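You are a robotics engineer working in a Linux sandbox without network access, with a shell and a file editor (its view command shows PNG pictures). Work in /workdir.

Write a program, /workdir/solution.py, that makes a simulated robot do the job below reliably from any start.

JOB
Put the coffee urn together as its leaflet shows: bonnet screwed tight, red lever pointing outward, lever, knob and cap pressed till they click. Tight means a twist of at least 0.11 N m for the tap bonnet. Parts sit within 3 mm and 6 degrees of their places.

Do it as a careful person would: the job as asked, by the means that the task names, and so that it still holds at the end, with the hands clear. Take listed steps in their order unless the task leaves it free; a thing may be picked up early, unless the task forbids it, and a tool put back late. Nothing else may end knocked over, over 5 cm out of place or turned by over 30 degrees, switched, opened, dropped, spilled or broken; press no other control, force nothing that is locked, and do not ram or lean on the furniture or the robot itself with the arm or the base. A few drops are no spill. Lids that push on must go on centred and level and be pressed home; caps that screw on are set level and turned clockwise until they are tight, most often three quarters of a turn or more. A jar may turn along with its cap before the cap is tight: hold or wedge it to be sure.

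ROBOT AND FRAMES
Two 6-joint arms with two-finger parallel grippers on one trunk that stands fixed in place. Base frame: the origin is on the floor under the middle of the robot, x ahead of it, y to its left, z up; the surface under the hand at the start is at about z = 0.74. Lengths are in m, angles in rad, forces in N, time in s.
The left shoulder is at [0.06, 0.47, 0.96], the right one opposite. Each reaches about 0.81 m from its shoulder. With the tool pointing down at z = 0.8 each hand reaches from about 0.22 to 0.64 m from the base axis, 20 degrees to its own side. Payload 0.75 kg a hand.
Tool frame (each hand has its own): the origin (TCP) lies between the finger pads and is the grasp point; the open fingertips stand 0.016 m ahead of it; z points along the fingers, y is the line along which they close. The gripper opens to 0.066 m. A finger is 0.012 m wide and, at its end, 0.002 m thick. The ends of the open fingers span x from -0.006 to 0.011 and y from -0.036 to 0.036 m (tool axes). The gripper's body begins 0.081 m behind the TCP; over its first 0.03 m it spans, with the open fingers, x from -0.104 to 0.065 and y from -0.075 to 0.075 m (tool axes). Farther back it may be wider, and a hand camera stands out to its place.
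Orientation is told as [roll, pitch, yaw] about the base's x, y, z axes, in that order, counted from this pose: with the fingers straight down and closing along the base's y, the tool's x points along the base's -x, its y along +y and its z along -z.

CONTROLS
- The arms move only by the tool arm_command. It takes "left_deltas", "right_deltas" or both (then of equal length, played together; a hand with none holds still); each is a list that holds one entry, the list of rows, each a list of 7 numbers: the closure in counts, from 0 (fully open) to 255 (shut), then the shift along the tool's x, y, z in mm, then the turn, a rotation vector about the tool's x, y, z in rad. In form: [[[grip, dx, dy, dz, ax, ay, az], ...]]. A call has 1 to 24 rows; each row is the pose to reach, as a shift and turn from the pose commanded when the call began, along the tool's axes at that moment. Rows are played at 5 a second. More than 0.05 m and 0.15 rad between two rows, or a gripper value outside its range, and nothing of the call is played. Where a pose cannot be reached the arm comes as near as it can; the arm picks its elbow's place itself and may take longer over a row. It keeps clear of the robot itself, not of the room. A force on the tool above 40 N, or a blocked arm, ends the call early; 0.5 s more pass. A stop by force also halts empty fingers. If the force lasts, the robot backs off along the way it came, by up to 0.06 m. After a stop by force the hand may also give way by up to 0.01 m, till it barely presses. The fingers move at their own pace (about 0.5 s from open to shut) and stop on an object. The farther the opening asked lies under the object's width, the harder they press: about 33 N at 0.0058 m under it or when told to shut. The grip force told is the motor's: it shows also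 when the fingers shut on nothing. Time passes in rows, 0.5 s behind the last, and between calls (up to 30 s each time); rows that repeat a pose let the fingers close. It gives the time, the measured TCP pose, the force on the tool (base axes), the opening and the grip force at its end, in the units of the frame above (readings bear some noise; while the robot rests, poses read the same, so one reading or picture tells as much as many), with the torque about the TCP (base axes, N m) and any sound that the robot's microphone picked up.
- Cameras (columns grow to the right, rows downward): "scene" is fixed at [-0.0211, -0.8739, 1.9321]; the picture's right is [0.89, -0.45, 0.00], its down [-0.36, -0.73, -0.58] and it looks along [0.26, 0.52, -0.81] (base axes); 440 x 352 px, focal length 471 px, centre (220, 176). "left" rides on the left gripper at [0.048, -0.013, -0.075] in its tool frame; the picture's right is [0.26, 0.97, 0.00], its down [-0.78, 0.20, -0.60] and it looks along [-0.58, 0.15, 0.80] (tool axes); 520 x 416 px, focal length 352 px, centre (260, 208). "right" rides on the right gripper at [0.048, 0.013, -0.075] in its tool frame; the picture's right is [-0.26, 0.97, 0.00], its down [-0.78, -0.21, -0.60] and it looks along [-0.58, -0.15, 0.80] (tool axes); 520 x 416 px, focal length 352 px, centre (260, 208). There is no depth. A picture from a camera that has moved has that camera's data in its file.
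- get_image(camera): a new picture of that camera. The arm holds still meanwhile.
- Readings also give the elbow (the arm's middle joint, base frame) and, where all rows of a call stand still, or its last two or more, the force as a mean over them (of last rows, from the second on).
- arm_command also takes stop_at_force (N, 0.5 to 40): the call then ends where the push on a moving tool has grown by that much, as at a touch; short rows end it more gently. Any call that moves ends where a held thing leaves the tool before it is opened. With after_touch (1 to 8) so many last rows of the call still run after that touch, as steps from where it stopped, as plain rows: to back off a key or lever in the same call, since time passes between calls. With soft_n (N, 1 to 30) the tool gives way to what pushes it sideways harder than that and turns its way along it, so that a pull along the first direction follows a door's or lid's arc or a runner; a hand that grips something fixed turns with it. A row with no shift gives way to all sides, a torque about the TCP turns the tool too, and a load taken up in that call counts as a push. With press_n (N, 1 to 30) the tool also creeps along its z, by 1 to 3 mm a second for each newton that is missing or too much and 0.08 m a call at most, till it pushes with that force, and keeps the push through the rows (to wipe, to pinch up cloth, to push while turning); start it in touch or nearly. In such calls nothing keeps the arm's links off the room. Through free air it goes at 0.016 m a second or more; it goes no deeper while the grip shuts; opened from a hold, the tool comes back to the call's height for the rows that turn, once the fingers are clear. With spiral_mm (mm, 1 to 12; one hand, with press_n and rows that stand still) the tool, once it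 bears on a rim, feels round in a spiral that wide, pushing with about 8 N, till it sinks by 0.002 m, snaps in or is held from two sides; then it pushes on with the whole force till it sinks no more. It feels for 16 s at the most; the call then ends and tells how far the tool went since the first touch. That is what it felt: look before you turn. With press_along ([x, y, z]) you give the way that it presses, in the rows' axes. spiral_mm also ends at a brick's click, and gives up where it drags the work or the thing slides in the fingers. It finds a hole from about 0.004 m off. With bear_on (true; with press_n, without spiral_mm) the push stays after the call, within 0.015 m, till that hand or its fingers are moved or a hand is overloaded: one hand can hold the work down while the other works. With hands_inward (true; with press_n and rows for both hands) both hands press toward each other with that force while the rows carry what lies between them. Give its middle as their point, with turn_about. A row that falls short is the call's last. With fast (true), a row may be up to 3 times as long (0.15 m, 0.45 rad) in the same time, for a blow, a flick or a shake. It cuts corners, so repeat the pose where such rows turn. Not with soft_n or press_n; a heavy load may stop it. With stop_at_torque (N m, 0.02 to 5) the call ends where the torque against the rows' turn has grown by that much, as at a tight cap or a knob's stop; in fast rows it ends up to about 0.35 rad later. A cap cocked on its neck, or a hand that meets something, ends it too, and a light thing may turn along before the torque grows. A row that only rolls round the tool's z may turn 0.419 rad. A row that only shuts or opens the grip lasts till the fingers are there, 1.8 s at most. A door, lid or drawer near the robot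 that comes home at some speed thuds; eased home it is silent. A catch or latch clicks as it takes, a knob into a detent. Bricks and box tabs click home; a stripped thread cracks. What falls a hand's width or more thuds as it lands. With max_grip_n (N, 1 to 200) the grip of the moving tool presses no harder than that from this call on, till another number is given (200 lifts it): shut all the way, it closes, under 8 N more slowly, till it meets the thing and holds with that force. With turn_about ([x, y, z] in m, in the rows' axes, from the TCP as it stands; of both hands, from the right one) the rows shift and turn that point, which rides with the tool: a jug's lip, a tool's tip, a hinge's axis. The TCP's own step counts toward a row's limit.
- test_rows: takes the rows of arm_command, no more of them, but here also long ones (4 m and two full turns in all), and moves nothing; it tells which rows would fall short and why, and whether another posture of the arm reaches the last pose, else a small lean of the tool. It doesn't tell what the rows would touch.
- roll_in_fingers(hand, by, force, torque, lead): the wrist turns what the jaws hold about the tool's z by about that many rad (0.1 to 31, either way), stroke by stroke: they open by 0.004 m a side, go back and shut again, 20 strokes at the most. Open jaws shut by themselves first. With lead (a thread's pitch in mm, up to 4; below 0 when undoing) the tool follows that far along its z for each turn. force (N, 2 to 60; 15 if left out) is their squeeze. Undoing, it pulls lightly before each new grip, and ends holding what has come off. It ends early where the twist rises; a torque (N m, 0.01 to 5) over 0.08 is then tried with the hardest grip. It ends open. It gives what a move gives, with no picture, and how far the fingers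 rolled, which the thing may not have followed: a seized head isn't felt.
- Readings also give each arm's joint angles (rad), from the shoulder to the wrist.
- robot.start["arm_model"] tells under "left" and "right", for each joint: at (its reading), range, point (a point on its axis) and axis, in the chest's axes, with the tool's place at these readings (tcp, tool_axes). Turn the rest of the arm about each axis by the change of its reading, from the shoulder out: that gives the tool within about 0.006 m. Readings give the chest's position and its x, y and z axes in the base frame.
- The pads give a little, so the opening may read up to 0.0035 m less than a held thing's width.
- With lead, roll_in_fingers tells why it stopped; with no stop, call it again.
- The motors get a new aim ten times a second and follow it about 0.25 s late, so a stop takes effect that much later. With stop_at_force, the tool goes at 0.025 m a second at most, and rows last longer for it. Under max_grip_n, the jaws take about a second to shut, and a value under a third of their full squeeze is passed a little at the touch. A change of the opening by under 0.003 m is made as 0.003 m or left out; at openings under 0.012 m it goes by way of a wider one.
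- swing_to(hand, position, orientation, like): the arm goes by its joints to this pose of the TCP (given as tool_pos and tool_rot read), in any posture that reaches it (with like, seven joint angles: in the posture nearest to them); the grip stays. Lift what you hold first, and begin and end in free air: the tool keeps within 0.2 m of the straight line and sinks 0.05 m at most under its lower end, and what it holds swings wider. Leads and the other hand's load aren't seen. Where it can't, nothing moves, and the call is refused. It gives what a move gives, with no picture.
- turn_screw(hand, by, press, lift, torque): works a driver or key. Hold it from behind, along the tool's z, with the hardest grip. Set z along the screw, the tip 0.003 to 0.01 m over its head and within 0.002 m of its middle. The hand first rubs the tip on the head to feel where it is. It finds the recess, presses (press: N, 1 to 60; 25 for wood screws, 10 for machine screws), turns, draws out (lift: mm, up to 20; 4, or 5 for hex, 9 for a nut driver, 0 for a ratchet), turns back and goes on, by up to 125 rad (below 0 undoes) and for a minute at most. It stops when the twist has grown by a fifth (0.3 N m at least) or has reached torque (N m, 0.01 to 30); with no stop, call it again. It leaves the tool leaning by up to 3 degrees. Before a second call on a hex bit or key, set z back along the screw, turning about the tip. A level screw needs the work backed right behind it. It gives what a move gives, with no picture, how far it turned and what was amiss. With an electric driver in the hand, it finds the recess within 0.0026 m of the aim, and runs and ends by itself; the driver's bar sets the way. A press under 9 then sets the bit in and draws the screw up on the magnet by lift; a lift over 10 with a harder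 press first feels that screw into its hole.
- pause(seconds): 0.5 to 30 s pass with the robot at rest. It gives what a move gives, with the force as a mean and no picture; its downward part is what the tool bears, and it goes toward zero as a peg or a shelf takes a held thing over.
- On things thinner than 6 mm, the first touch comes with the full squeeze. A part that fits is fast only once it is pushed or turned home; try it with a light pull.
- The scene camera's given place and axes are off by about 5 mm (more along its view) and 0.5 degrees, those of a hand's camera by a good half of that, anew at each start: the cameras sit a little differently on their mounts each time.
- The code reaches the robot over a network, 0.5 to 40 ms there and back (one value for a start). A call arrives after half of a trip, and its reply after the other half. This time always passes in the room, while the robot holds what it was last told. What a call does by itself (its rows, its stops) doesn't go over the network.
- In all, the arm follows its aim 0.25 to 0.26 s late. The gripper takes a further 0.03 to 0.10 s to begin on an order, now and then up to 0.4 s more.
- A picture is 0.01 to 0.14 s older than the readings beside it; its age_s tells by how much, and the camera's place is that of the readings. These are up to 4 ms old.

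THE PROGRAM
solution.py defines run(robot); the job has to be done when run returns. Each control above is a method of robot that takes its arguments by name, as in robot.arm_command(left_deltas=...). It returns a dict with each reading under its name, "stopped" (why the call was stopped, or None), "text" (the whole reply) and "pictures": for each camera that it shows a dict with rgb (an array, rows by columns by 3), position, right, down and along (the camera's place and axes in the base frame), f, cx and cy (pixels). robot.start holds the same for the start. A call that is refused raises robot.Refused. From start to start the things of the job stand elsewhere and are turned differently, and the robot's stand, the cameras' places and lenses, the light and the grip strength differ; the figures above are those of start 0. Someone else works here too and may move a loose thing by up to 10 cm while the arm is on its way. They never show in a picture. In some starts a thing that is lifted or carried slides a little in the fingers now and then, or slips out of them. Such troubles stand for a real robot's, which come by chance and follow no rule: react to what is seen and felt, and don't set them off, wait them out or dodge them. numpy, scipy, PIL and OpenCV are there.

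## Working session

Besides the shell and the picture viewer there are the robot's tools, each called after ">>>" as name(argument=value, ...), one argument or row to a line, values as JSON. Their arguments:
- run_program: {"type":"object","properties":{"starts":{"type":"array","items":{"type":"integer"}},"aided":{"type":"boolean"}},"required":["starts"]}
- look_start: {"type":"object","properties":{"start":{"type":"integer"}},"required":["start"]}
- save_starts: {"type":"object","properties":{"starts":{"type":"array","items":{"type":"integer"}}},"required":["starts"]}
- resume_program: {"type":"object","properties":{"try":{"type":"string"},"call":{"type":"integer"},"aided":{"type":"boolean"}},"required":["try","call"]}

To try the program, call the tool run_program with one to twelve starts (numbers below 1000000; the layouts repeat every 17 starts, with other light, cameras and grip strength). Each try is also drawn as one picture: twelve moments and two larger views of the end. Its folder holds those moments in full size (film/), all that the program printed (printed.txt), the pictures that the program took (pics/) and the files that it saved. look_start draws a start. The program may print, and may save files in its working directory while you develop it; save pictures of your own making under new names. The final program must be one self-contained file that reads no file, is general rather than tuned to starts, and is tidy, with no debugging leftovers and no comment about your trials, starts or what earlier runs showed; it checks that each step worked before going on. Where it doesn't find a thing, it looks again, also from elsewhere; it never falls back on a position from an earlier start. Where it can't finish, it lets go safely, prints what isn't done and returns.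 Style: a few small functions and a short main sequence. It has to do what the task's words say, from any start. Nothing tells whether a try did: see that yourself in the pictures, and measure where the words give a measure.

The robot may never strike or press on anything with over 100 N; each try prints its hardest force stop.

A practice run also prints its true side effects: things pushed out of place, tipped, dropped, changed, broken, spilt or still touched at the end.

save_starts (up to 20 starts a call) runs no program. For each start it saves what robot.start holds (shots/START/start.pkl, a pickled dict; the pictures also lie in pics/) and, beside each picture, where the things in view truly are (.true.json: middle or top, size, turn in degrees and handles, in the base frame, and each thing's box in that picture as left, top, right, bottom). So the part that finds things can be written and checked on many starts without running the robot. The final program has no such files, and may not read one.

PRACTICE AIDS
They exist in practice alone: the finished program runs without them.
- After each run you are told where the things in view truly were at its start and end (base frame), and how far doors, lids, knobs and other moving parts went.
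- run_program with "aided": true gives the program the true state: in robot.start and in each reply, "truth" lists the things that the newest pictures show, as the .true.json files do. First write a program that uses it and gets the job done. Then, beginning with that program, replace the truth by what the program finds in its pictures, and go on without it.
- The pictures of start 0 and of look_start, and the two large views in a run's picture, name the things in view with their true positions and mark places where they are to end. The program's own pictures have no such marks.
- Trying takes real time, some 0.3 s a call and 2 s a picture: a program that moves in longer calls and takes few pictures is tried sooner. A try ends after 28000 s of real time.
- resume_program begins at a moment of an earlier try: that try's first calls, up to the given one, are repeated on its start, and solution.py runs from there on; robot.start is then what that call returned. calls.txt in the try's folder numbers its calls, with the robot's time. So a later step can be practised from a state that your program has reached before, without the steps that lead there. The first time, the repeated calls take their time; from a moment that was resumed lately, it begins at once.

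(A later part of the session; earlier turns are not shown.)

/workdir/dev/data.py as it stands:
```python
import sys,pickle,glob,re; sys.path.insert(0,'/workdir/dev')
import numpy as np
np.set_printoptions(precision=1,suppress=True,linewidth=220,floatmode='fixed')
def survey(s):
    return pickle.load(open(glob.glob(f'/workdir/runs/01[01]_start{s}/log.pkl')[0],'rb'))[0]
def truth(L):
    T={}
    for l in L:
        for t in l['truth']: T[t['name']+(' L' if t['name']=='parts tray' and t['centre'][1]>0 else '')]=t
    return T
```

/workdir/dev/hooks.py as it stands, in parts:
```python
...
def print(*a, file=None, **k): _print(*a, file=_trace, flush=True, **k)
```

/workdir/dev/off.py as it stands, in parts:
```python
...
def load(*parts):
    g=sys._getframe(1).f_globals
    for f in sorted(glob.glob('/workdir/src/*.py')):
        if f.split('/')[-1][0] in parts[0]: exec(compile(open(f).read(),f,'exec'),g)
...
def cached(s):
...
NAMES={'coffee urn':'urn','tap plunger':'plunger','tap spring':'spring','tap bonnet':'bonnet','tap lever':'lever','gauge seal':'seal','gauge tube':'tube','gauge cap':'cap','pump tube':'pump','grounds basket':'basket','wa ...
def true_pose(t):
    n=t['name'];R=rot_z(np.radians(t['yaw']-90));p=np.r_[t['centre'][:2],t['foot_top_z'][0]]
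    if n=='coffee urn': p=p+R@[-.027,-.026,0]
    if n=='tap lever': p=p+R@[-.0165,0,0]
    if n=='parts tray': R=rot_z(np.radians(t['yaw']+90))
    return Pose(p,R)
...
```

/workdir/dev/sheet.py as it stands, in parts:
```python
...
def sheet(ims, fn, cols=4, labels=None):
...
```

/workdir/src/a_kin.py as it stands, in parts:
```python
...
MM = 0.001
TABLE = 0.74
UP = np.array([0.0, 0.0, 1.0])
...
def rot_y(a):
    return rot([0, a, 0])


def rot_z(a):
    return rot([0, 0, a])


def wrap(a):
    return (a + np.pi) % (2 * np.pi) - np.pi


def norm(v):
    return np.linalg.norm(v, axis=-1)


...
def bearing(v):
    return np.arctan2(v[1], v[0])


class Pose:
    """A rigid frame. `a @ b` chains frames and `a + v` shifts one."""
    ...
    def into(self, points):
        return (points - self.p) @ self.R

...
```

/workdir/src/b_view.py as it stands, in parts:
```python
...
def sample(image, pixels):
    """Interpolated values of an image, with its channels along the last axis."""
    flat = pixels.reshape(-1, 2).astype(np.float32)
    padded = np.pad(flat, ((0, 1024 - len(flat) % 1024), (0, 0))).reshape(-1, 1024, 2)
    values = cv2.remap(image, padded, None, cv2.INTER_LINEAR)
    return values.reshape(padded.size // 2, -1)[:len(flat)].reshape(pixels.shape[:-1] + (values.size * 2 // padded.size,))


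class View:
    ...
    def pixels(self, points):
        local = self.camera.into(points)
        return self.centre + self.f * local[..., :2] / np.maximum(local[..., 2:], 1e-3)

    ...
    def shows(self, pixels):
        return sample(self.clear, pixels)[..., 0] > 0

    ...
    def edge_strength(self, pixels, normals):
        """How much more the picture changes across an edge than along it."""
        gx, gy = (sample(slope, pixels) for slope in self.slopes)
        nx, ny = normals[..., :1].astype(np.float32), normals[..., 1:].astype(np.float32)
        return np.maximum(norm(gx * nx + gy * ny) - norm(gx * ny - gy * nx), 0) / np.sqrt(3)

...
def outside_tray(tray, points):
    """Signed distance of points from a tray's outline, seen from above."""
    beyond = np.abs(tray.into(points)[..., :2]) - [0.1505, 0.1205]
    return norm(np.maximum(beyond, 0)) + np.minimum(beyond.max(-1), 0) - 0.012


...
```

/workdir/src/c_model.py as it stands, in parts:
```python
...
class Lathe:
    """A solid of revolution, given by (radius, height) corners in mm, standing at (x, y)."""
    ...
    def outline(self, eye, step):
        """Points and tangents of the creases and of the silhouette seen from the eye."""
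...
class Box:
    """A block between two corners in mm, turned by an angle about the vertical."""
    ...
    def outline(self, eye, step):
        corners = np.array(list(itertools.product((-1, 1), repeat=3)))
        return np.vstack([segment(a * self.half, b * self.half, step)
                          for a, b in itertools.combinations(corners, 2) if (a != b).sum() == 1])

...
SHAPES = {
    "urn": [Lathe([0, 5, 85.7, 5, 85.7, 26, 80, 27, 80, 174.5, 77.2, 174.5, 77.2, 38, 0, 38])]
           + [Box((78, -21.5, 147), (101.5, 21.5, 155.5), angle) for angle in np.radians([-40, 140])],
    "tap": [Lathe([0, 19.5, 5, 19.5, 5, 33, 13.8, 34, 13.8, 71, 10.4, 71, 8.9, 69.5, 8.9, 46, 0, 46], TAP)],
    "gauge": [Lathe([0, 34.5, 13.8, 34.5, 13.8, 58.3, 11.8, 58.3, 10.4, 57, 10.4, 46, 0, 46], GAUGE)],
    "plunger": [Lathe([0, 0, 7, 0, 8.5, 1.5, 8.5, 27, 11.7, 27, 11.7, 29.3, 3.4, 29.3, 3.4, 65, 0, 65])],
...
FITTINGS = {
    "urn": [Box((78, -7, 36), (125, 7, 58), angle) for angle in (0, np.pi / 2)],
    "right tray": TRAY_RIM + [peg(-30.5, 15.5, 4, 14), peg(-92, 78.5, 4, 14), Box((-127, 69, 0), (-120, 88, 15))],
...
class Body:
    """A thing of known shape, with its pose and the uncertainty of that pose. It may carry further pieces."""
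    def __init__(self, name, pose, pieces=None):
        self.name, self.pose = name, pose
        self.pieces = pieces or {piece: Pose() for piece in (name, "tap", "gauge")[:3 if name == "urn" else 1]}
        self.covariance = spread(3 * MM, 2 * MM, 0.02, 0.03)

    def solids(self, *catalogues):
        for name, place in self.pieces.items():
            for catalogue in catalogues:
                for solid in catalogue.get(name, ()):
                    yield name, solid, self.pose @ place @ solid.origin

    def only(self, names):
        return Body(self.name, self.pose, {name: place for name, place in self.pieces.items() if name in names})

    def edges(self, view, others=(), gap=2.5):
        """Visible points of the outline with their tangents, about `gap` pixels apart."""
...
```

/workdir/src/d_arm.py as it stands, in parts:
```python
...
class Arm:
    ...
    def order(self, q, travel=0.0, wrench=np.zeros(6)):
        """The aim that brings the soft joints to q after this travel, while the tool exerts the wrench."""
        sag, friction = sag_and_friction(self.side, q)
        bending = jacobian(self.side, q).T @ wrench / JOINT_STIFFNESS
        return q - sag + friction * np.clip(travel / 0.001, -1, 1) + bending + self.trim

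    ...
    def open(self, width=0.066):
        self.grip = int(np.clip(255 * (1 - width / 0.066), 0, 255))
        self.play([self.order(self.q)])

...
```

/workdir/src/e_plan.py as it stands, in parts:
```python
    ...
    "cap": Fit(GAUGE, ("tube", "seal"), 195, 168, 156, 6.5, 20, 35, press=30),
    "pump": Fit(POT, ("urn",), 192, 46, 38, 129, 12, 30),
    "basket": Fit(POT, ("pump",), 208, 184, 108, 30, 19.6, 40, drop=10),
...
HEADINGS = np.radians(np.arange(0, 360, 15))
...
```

View /workdir/view/a.png

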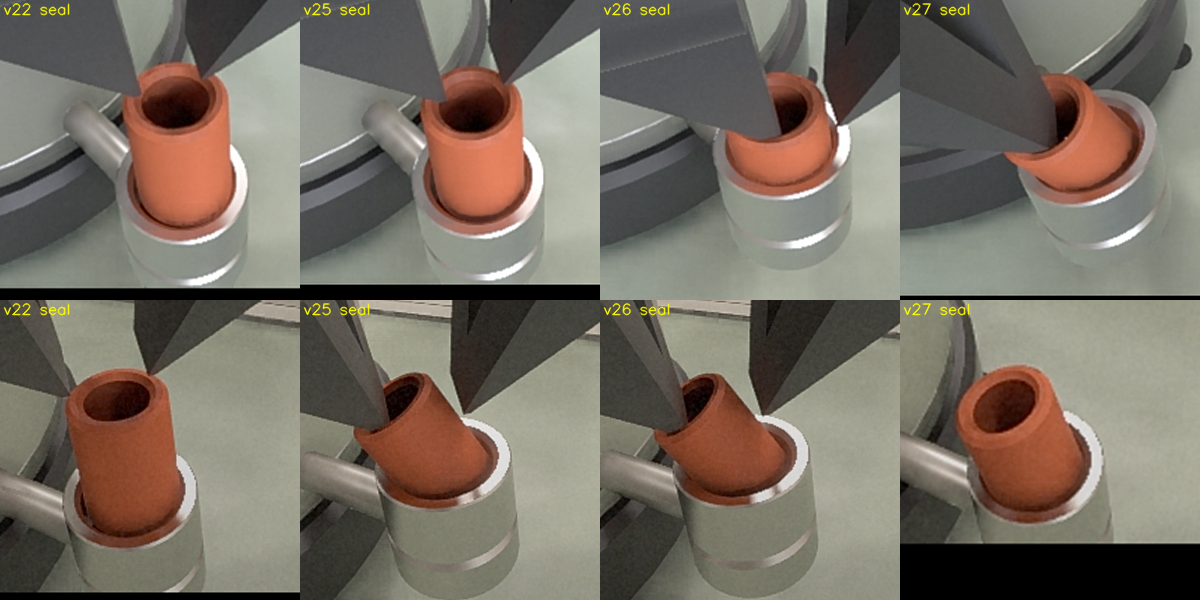

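```bash
cd /workdir
cd dev; cat > t13.py <<'E'
from off import *
import collections
C=collections.defaultdict(list)
PROBE=dict(plunger=[(0,0,14),(0,0,52)],spring=[(0,0,8)],bonnet=[(0,0,14)],lever=[(0,0,12)],seal=[(0,0,10)],tube=[(0,0,70)],cap=[(0,0,9)],pump=[(0,0,5)],knob=[(0,0,15)],lid=[(0,0,30),(0,50,15)],basket=[(0,30,20)],spreader=[(0,35,3)])
for s in range(17,34):
    out,T=cached(s);T={NAMES.get(k,k):t for k,t in T.items()}
    for n,(a,V,tray) in out.items():
        tt=T.get(n+' tray');off=tray.p-np.r_[tt['centre'][:2],TABLE] if tt else 0
        tints=[cv2.blur(v.tints(),(5,5)) for v in V]
        for name,pr in PROBE.items():
            if name not in T or (T[name]['centre'][1]>0)!=(n=='left') or T[name]['tilt']>30: continue
            for k,p in enumerate(pr):
                P=true_pose(T[name]).out(np.array(p)*MM)+off;c=[]
                for v,t in zip(V,tints):
                    px=v.pixels(P[None])
                    if v.shows(px)[0]: c.append(sample(t,px)[0])
                if c: C[name,k].append(np.r_[np.mean(c,0),len(c)])
np.set_printoptions(precision=2,suppress=True)
for k,c in C.items(): c=np.array(c);print(k,len(c),'mean',c.mean(0),'sd',c.std(0)[:3],'min',c.min(0),'max',c.max(0)[:3])
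E
time python3 t13.py; python3 - <<'E'
import sys;sys.path.insert(0,'/workdir/dev')
from off import *
out,T=cached(25)
ims=[cv2.resize(gam(v.rgb)[::-1,::-1],(300,240),interpolation=cv2.INTER_AREA) for n in out for v in out[n][1]]
sheet(ims,'/workdir/view/a.png',5)
E
```

```text
('plunger', 0) 17 mean [0.01 0.05 0.08 3.35] sd [0.15 0.02 0.01] min [-0.31  0.02  0.05  1.00] max [0.18 0.12 0.09]
('plunger', 1) 17 mean [-1.20  0.11  0.05  3.12] sd [0.14 0.05 0.02] min [-1.49  0.02  0.02  1.00] max [-0.98  0.22  0.09]
('spring', 0) 17 mean [-0.72  0.12  0.06  4.06] sd [0.25 0.04 0.01] min [-1.26  0.03  0.04  2.00] max [-0.37  0.16  0.09]
('bonnet', 0) 17 mean [-1.26  0.10  0.06  3.94] sd [0.36 0.02 0.02] min [-2.30  0.07  0.03  2.00] max [-0.83  0.17  0.10]
('lever', 0) 17 mean [-1.03  0.06  1.10  2.88] sd [0.15 0.03 0.04] min [-1.44  0.01  1.00  2.00] max [-0.77  0.16  1.19]
('seal', 0) 15 mean [-1.47 -0.24  0.83  3.47] sd [0.36 0.05 0.08] min [-1.99 -0.32  0.64  2.00] max [-0.86 -0.15  0.97]
('tube', 0) 17 mean [-0.44  0.17 -0.04  3.82] sd [0.09 0.04 0.02] min [-0.64  0.07 -0.07  2.00] max [-0.32  0.24 -0.00]
('cap', 0) 17 mean [0.05 0.07 0.08 4.12] sd [0.11 0.01 0.01] min [-0.11  0.04  0.05  3.00] max [0.27 0.09 0.10]
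('pump', 0) 17 mean [-0.29  0.06  0.09  4.18] sd [0.11 0.01 0.01] min [-0.44  0.04  0.07  3.00] max [0.09 0.09 0.10]
('basket', 0) 17 mean [-0.34  0.05  0.10  5.12] sd [0.17 0.02 0.02] min [-0.63  0.02  0.05  4.00] max [0.05 0.09 0.11]
('knob', 0) 17 mean [-0.03  0.11 -0.02  4.24] sd [0.07 0.03 0.01] min [-0.12  0.05 -0.04  3.00] max [ 0.11  0.14 -0.00]
('lid', 0) 17 mean [-2.24  0.22  0.01  4.94] sd [0.20 0.04 0.03] min [-2.62  0.15 -0.04  4.00] max [-1.81  0.30  0.06]
('lid', 1) 17 mean [0.18 0.07 0.06 4.88] sd [0.06 0.01 0.02] min [0.07 0.04 0.00 3.00] max [0.27 0.09 0.08]
('spreader', 0) 17 mean [-0.01  0.07  0.06  3.35] sd [0.18 0.02 0.02] min [-0.41  0.04  0.02  2.00] max [0.24 0.10 0.10]
real	0m3.244s
user	0m2.870s
sys	0m0.341s
```

View /workdir/view/a.png

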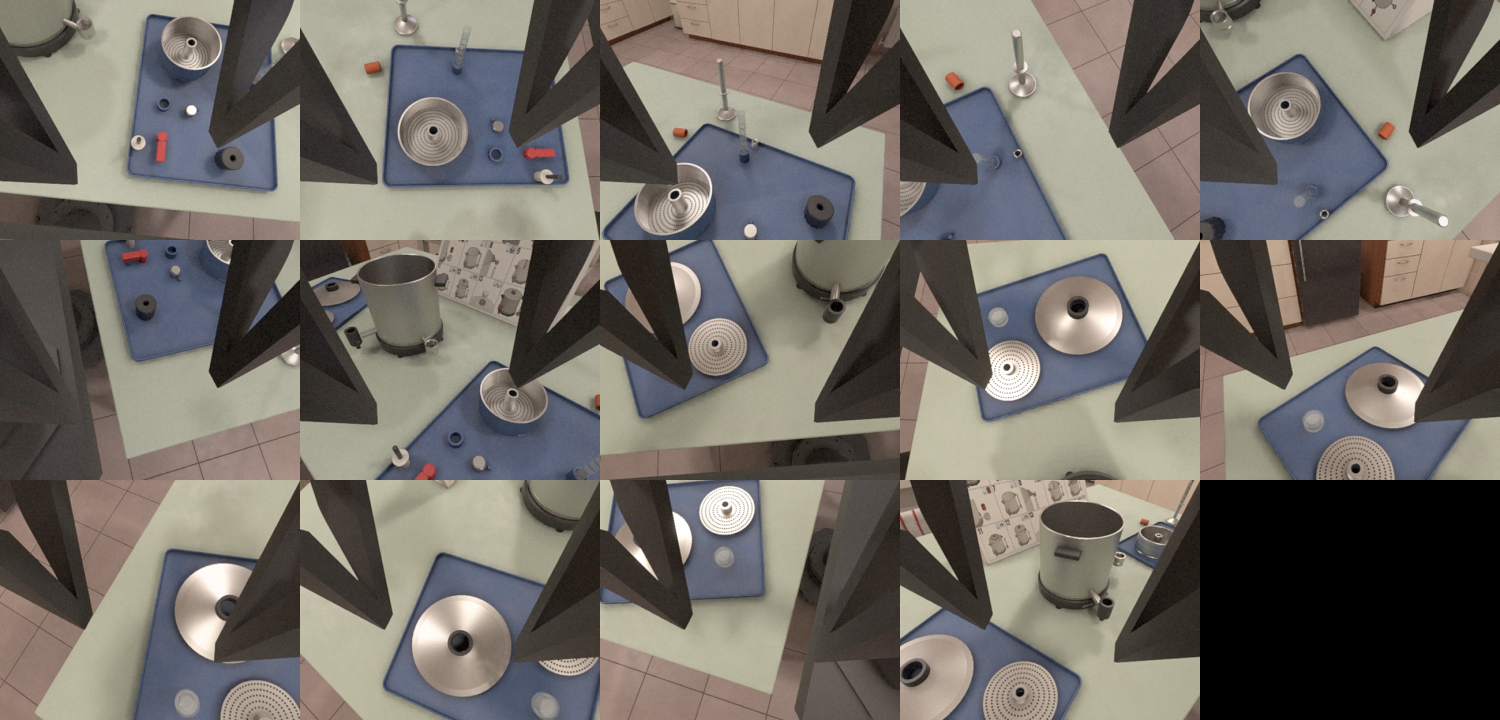

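```bash
cd /workdir; cat > src/f_find.py <<'E'


# ----------------------------------------------------------------- finding

STEEL, BLACK = (-0.1, 0.06, 0.08), (-1.3, 0.1, 0.06)
RED, RUST, CLEAR = (-1.0, 0.06, 1.1), (-1.3, -0.24, 0.83), (-0.1, 0.1, -0.02)
# Points of each part (mm) with the tints that show there. The parts are looked for in this order.
MARKS = {
    "lid": {(0, 0, 30): (-2.2, 0.22, 0.02), (0, 50, 15): STEEL, (0, -50, 15): STEEL},
    "basket": {(0, 30, 25): STEEL, (0, -30, 25): STEEL},
    "spreader": {(0, 35, 3): STEEL, (0, -35, 3): STEEL},
    "pump": {(0, 0, 5): STEEL},
    "lever": {(0, 0, 14): RED, (32, 0, 14): RED},
    "seal": {(0, 0, 6): RUST, (0, 0, 20): RUST},
    "bonnet": {(0, 0, 14): BLACK},
    "plunger": {(0, 0, 14): STEEL, (0, 0, 52): BLACK},
    "cap": {(0, 0, 9): STEEL},
    "spring": {(0, 0, 8): (-0.7, 0.12, 0.06)},
    "knob": {(0, 0, 15): CLEAR},
    "tube": {(0, 0, 70): (-0.3, 0.14, -0.03)},
}
GRID = 0.0025


class Search:
    """Looks for parts in a set of views. What has been found hides its pixels from later searches."""

    def __init__(self, views, trays, known=()):
        self.views, self.trays = views, trays
        self.tints = [cv2.blur(view.tints(), (4, 4)) for view in views]
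        self.edges = [self.edge_maps(view) for view in views]
        self.open = [view.clear.copy() for view in views]
        self.known = list(trays)
        for body in known:
            self.explain(body)

    @staticmethod
    def edge_maps(view):
        """For eight directions, how clearly an edge runs near each pixel."""
        pixels = np.dstack(np.meshgrid(np.arange(view.rgb.shape[1]), np.arange(view.rgb.shape[0])))
        strengths = [view.edge_strength(pixels, rot_z(k * np.pi / 8)[:2, 0]) for k in range(8)]
        return np.array([cv2.dilate((s / (s + 4)).astype(np.float32), np.ones((3, 3))) for s in strengths])

    def explain(self, body):
        self.known.append(body)
        for view, mask in zip(self.views, self.open):
            for name, solid, frame in body.solids(SHAPES):
                points = frame.out(solid.outline(frame.into(view.camera.p), 0.005)[:, :3])
                if name != "tube" and view.camera.into(points)[:, 2].min() > 0.02:
                    for part in np.array_split(view.pixels(points[np.argsort(points[:, 2])]), 2 if name == "pump" else 1):
                        cv2.fillConvexPoly(mask, cv2.convexHull(part.round().astype(np.int32)), 0)

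    def ground(self, low, high):
        """A grid of places on the table and the trays."""
        x, y = np.mgrid[low[0]:high[0]:GRID, low[1]:high[1]:GRID].reshape(2, -1)
        places = np.c_[x, y, np.full(len(x), TABLE)]
        for tray in self.trays:
            places[outside_tray(tray.pose, places) < -0.005, 2] += 0.004
        return places

    def colour_match(self, marks, attitude, places):
        """For each view and place: whether the marks are in view, and how well their colours agree."""
        points = places[:, None] + attitude.out(np.array(list(marks)) * MM)
        wanted = np.array(list(marks.values()))
        leeway = [0.6, 0.08, 0.035] + np.abs(wanted[:, 2:]) * [0, 0.1, 0.2]
        shown, match = [], []
        for view, tints, mask in zip(self.views, self.tints, self.open):
            pixels = view.pixels(points)
            shown.append(sample(mask, pixels).all((1, 2)))
            match.append(np.exp(-0.3 * (((sample(tints, pixels) - wanted) / leeway)**2).sum(2)).mean(1))
        return np.array(shown), np.array(match)

    def edge_match(self, body, shifts):
        """For each view and each small shift of the body: how much of its outline is in view, and how well it shows."""
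        shown, match = np.zeros((2, len(self.views), len(shifts)))
        for k, (view, maps, mask) in enumerate(zip(self.views, self.edges, self.open)):
            points, tangents = body.edges(view, gap=5)
            pixels, normals = view.normals(points, tangents)
            if view.shows(pixels).any():
                some = slice(None, None, 1 + len(points) // 80)
                u, v = np.clip(view.pixels(points[some] + shifts[:, None]).round().astype(int), 0, np.array(mask.shape[::-1]) - 1).T
                direction = np.round(bearing(normals[some].T) / np.pi * 8).astype(int)[:, None] % 8
                shown[k], match[k] = mask[v, u].mean(0), (mask[v, u] * maps[direction, v, u]).sum(0) / (mask[v, u].sum(0) + 3)
        return shown, match

    def best(self, body, attitudes, places, marks=None):
        """The score and pose of the likeliest place and attitude for the body."""
        trials = []
        for attitude in attitudes:
            colour = np.ones(len(places))
            if marks:
                colour = pooled(*self.colour_match(marks, attitude, places))
            for tile in tiles(places, colour > 0.35):
                trials.append((colour[tile].max(), attitude, places[tile], colour[tile]))
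        scores = [(0.0, None)]
        for _, attitude, spots, colour in sorted(trials, key=lambda trial: -trial[0])[:150]:
            body.pose = attitude + spots.mean(0)
            score = pooled(*self.edge_match(body, spots - spots.mean(0))) * np.sqrt(colour)
            scores.append((score.max(), attitude + spots[score.argmax()]))
        return max(scores, key=lambda entry: entry[0])

    def part(self, name, low, high, lying=False):
        body = Body(name, Pose())
        score, body.pose = self.best(body, attitudes(name, lying), self.ground(low, high), MARKS[name])
        return score, body

    def urn(self, pieces, low, high):
        pot = Body("pot", Pose())
        score, pose = self.best(pot, [Pose()], self.ground(low, high)[::2] * [1, 1, 0] + TABLE * UP)
        urn = Body("urn", pose, pieces)
        turns = [Pose(R=rot_z(yaw)) for yaw in np.radians(np.arange(120, 240, 1.5))]
        second, urn.pose = self.best(urn.only(("tap", "gauge")), turns, pose.p[None])
        return min(score, second), urn


def pooled(shown, match):
    """The mean over the views that show a place, with a little doubt where these are few."""
    return (shown * match).sum(0) / (shown.sum(0) + 0.4)


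def tiles(places, chosen):
    """The indices of the chosen places, in groups that lie close together."""
    index = np.flatnonzero(chosen)
    keys = (places[index, :2] // 0.05) @ [1, 1000]
    return [index[keys == key] for key in np.unique(keys)]


def attitudes(name, lying):
    """The ways in which a part may rest."""
    solid = SHAPES[name][0]
    if lying:
        return [Pose(UP * solid.radius, rot_z(yaw) @ rot_y(np.pi / 2)) @ Pose(-UP * solid.top / 2) for yaw in HEADINGS]
    if name == "lever":
        return [Pose(UP * 0.009 * pitch, rot_z(yaw) @ rot_y(pitch)) for yaw in HEADINGS for pitch in (0, 0.35)]
    return [Pose(UP * (0.008 if name == "spreader" else 0))]
E
python3 - <<'E'
s=open('/workdir/src/c_model.py').read()
s=s.replace('''    "urn": [Lathe([0, 5, 85.7, 5, 85.7, 26, 80, 27, 80, 174.5, 77.2, 174.5, 77.2, 38, 0, 38])]
           + [Box((78, -21.5, 147), (101.5, 21.5, 155.5), angle) for angle in np.radians([-40, 140])],''','''    "pot": [Lathe([0, 5, 85.7, 5, 85.7, 26, 80, 27, 80, 174.5, 77.2, 174.5, 77.2, 38, 0, 38])],
    "handles": [Box((78, -21.5, 147), (101.5, 21.5, 155.5), angle) for angle in np.radians([-40, 140])],''')
s=s.replace('''    "urn": [Box((78, -7, 36)''','''    "pot": [Box((78, -7, 36)''')
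s=s.replace('''(name, "tap", "gauge")[:3 if name == "urn" else 1]}''','''(("pot", "handles", "tap", "gauge") if name == "urn" else (name,))}''')
open('/workdir/src/c_model.py','w').write(s)
s=open('/workdir/src/e_plan.py').read()
s=s.replace('("urn",)','("pot",)');open('/workdir/src/e_plan.py','w').write(s)
s=open('/workdir/src/g_skills.py').read()
s=s.replace('("urn",)','("pot",)');open('/workdir/src/g_skills.py','w').write(s)
E
cat > dev/t14.py <<'E'
from off import *
load('def')
LEFT=('lid','spreader','knob')
for s in map(int,sys.argv[1:]):
    out,T=cached(s);T={NAMES.get(k,k):t for k,t in T.items()};t0=time.time();res=[]
    trays=[Body(n+' tray',out[n][2]) for n in out]
    S=Search(out['right'][1]+out['left'][1],trays);t1=time.time()
    sc,urn=S.urn(None,(.38,-.2),(.66,.2));tp=true_pose(T['urn']);res.append(f"urn {sc:.2f} {norm(urn.pose.p-tp.p)*1e3:.0f} {np.degrees(wrap(urn.pose.yaw-tp.yaw)):.0f} t{time.time()-t1:.0f}")
    for n in out:
        S=Search(out[n][1],trays,[urn])
        for name in MARKS:
            if (name in LEFT)!=(n=='left'): continue
            box=((.18,-.66),(.72,-.08)) if n=='right' else ((.18,.08),(.72,.62))
            t1=time.time();sc,b=S.part(name,*box,lying=T[name]['tilt']>45)
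            c=b.pose.out(UP*SHAPES[name][0].top/2+[.0165*(name=='lever'),0,0]) if b.pose else np.zeros(3)
            e=norm((c-T[name]['centre'])[:2])*1e3
            if b.pose: S.explain(b)
            sc2,_=S.part(name,*box,lying=T[name]['tilt']>45) if name!='tube' else (0,0)
            res.append(f"{name[:3]} {sc*100:.0f}/{sc2*100:.0f}"+(f" !!{e:.0f}" if e>8 else ''))
    print(s,'|'.join(res),f'{time.time()-t0:.0f}s',flush=True)
E
cd dev; (python3 t14.py 17 19 21 23 25 27 29 31 33 > /tmp/o1 2>&1 &  python3 t14.py 18 20 22 24 26 28 30 32 > /tmp/o2 2>&1; wait); cat /tmp/o1 /tmp/o2
```

```text
17 urn 0.43 4 -1 t3|bas 54/18|pum 53/23|lev 53/16|sea 50/0|bon 52/24|plu 56/19|cap 53/30|spr 50/30|tub 27/0|lid 58/19|spr 58/19|kno 35/15 26s
19 urn 0.48 3 1 t3|bas 56/20|pum 53/23|lev 49/0|sea 44/0|bon 59/26|plu 50/21|cap 55/32|spr 42/18|tub 33/0|lid 58/24|spr 62/23|kno 50/17 24s
21 urn 0.53 3 -0 t3|bas 55/14|pum 53/21|lev 52/14|sea 45/0|bon 63/24|plu 58/19|cap 50/28|spr 52/21|tub 44/0|lid 59/23|spr 57/13|kno 45/16 25s
23 urn 0.51 5 -1 t3|bas 56/17|pum 53/15|lev 43/15|sea 53/0|bon 35/19|plu 52/18|cap 51/29|spr 49/29|tub 22/0 !!10|lid 62/28|spr 63/25|kno 49/18 25s
25 urn 0.49 2 -0 t3|bas 55/19|pum 47/25|lev 51/14|sea 51/19|bon 48/21|plu 53/22|cap 50/33|spr 46/33|tub 25/0|lid 53/24|spr 55/12|kno 52/17 28s
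27 urn 0.52 2 -1 t3|bas 57/21|pum 55/27|lev 50/0|sea 42/0|bon 48/23|plu 48/27|cap 48/34|spr 49/31|tub 36/0|lid 60/20|spr 60/11|kno 50/17 24s
29 urn 0.51 7 0 t3|bas 51/27|pum 55/22|lev 54/16|sea 50/0|bon 56/24|plu 57/27|cap 58/28|spr 46/30|tub 35/0|lid 57/17|spr 56/14|kno 27/22 25s
31 urn 0.50 1 2 t3|bas 56/20|pum 46/22|lev 48/0|sea 51/0|bon 57/19|plu 60/21|cap 56/37|spr 51/30|tub 28/0|lid 61/20|spr 60/11|kno 38/17 24s
33 urn 0.46 1 0 t3|bas 54/16|pum 53/21|lev 44/10|sea 48/0|bon 54/19|plu 53/19|cap 51/29|spr 43/30|tub 26/0|lid 56/22|spr 62/11|kno 35/17 22s
18 urn 0.47 7 -1 t3|bas 55/15|pum 49/20|lev 46/15|sea 45/0|bon 53/20|plu 50/18|cap 50/37|spr 55/25|tub 27/0|lid 62/23|spr 56/11|kno 46/16 26s
20 urn 0.49 7 -2 t3|bas 56/14|pum 56/16|lev 48/21|sea 51/0|bon 51/26|plu 59/20|cap 60/26|spr 51/25|tub 26/0|lid 58/26|spr 63/18|kno 51/15 24s
22 urn 0.45 3 -1 t3|bas 48/18|pum 49/21|lev 44/12|sea 45/0|bon 48/23|plu 54/18|cap 51/27|spr 42/20|tub 32/0|lid 55/19|spr 39/15|kno 31/14 23s
24 urn 0.56 2 -1 t3|bas 56/15|pum 53/24|lev 46/16|sea 48/0|bon 50/22|plu 49/20|cap 59/33|spr 47/20|tub 31/0|lid 56/25|spr 57/12|kno 45/17 24s
26 urn 0.56 1 1 t3|bas 55/15|pum 54/19|lev 40/0|sea 46/0|bon 53/21|plu 49/15|cap 53/29|spr 51/16|tub 32/0|lid 57/25|spr 56/12|kno 33/15 22s
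28 urn 0.32 5 -1 t3|bas 58/17|pum 60/20|lev 52/19|sea 45/0|bon 63/18|plu 39/20|cap 61/27|spr 52/19|tub 38/0|lid 57/21|spr 58/11|kno 53/17 23s
30 urn 0.56 4 0 t3|bas 57/14|pum 46/25|lev 55/17|sea 44/0|bon 55/18|plu 57/19|cap 48/34|spr 54/23|tub 37/0|lid 47/16|spr 56/15|kno 52/14 22s
32 urn 0.46 4 -3 t3|bas 56/13|pum 54/18|lev 45/19|sea 47/0|bon 52/22|plu 53/21|cap 53/36|spr 52/31|tub 38/0|lid 55/27|spr 62/15|kno 45/20 27s
```

```bash
cd /workdir; ls -la . src dev; wc -l src/*.py; cat dev/mk.sh
```

```text
.:
total 104
drwxr-xr-x 10 agent agent  4096 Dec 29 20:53 .
drwxr-xr-x 22 root  root   4096 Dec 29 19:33 ..
drwxr-xr-x  2 agent agent  4096 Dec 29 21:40 __pycache__
drwxr-xr-x  2 agent agent  4096 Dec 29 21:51 dev
drwxr-xr-x  2 agent agent  4096 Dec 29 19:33 pics
drwxr-xr-x 38 agent agent  4096 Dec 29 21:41 runs
drwxr-xr-x 19 agent agent  4096 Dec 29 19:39 shots
-rw-r--r--  1 agent agent 55580 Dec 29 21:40 solution.py
drwxr-xr-x  2 agent agent  4096 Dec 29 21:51 src
drwxr-xr-x  3 agent agent  4096 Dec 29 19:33 start0
drwxr-xr-x  2 agent agent  4096 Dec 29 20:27 view

dev:
total 36048
drwxr-xr-x  2 agent agent     4096 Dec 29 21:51 .
drwxr-xr-x 10 agent agent     4096 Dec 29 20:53 ..
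-rw-r--r--  1 agent agent     6286 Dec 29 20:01 ba.py
-rw-r--r--  1 agent agent 17331693 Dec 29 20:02 ba0.pkl
-rw-r--r--  1 agent agent 19363981 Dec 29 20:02 ba1.pkl
-rw-r--r--  1 agent agent     1195 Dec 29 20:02 ba2.py
-rw-r--r--  1 agent agent     2073 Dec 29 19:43 base.py
-rw-r--r--  1 agent agent      443 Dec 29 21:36 cr.py
-rw-r--r--  1 agent agent      561 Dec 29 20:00 crop.py
-rw-r--r--  1 agent agent      426 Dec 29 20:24 data.py
lrwxrwxrwx  1 agent agent        1 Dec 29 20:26 dev -> .
-rw-r--r--  1 agent agent     2260 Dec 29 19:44 e1.py
-rw-r--r--  1 agent agent     2832 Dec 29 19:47 e2.py
-rw-r--r--  1 agent agent     1743 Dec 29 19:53 e3.py
-rw-r--r--  1 agent agent     2760 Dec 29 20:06 e4.py
-rw-r--r--  1 agent agent     1909 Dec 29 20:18 e5.py
-rw-r--r--  1 agent agent     1919 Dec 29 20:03 em.py
-rw-r--r--  1 agent agent     1326 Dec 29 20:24 fing.py
-rw-r--r--  1 agent agent     2247 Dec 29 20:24 fing2.py
-rw-r--r--  1 agent agent     5627 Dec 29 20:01 geo.py
-rw-r--r--  1 agent agent     3087 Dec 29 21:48 hooks.py
-rw-r--r--  1 agent agent     1693 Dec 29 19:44 kin.py
-rw-r--r--  1 agent agent      778 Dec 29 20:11 lay.py
-rw-r--r--  1 agent agent      912 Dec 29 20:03 lens.py
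-rw-r--r--  1 agent agent      554 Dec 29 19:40 lst.py
-rw-r--r--  1 agent agent     6132 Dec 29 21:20 m1.py
-rw-r--r--  1 agent agent      967 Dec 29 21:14 m2.py
-rw-r--r--  1 agent agent     4020 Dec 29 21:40 m3.py
-rwxr-xr-x  1 agent agent      192 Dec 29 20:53 mk.sh
-rw-r--r--  1 agent agent     2841 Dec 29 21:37 off.py
-rw-r--r--  1 agent agent     1642 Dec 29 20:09 ortho.py
-rw-r--r--  1 agent agent      899 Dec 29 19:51 ov.py
-rw-r--r--  1 agent agent     1980 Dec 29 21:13 rl.py
-rw-r--r--  1 agent agent     1285 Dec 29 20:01 shapes0.py
-rw-r--r--  1 agent agent      595 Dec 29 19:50 sheet.py
-rw-r--r--  1 agent agent     2236 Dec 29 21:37 shp.py
-rw-r--r--  1 agent agent     1757 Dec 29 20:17 sv.py
-rw-r--r--  1 agent agent      840 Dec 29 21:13 t10.py
-rw-r--r--  1 agent agent      732 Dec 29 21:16 t11.py
-rw-r--r--  1 agent agent      927 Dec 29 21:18 t12.py
-rw-r--r--  1 agent agent     1185 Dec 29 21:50 t13.py
-rw-r--r--  1 agent agent     1218 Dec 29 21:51 t14.py
-rw-r--r--  1 agent agent      767 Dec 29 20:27 t2.py
-rw-r--r--  1 agent agent     1533 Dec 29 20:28 t3.py
-rw-r--r--  1 agent agent      932 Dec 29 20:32 t4.py
-rw-r--r--  1 agent agent     1235 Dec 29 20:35 t5.py
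-rw-r--r--  1 agent agent     1257 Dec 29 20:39 t6.py
-rw-r--r--  1 agent agent     1218 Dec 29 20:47 t7.py
-rw-r--r--  1 agent agent      431 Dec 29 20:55 t8.py
-rw-r--r--  1 agent agent      832 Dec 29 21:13 t9.py
-rw-r--r--  1 agent agent      961 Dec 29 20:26 t_cal.py
-rw-r--r--  1 agent agent      639 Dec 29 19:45 upr.py
lrwxrwxrwx  1 agent agent        7 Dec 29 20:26 view -> ../view

src:
total 76
drwxr-xr-x  2 agent agent  4096 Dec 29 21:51 .
drwxr-xr-x 10 agent agent  4096 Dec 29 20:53 ..
-rw-r--r--  1 agent agent  5055 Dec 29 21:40 a_kin.py
-rw-r--r--  1 agent agent  9211 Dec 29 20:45 b_view.py
-rw-r--r--  1 agent agent 11101 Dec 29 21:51 c_model.py
-rw-r--r--  1 agent agent  4961 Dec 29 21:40 d_arm.py
-rw-r--r--  1 agent agent 10562 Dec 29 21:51 e_plan.py
-rw-r--r--  1 agent agent  6784 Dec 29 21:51 f_find.py
-rw-r--r--  1 agent agent  7721 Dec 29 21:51 g_skills.py
  161 src/a_kin.py
  176 src/b_view.py
  213 src/c_model.py
  109 src/d_arm.py
  221 src/e_plan.py
  135 src/f_find.py
  200 src/g_skills.py
 1215 total
#!/bin/bash
# usage: mk.sh [dev tails...]
cd /workdir; cat src/*.py > solution.py; for t in "$@"; do cat dev/$t.py >> solution.py; done; python3 -m py_compile solution.py && wc -l solution.py
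```

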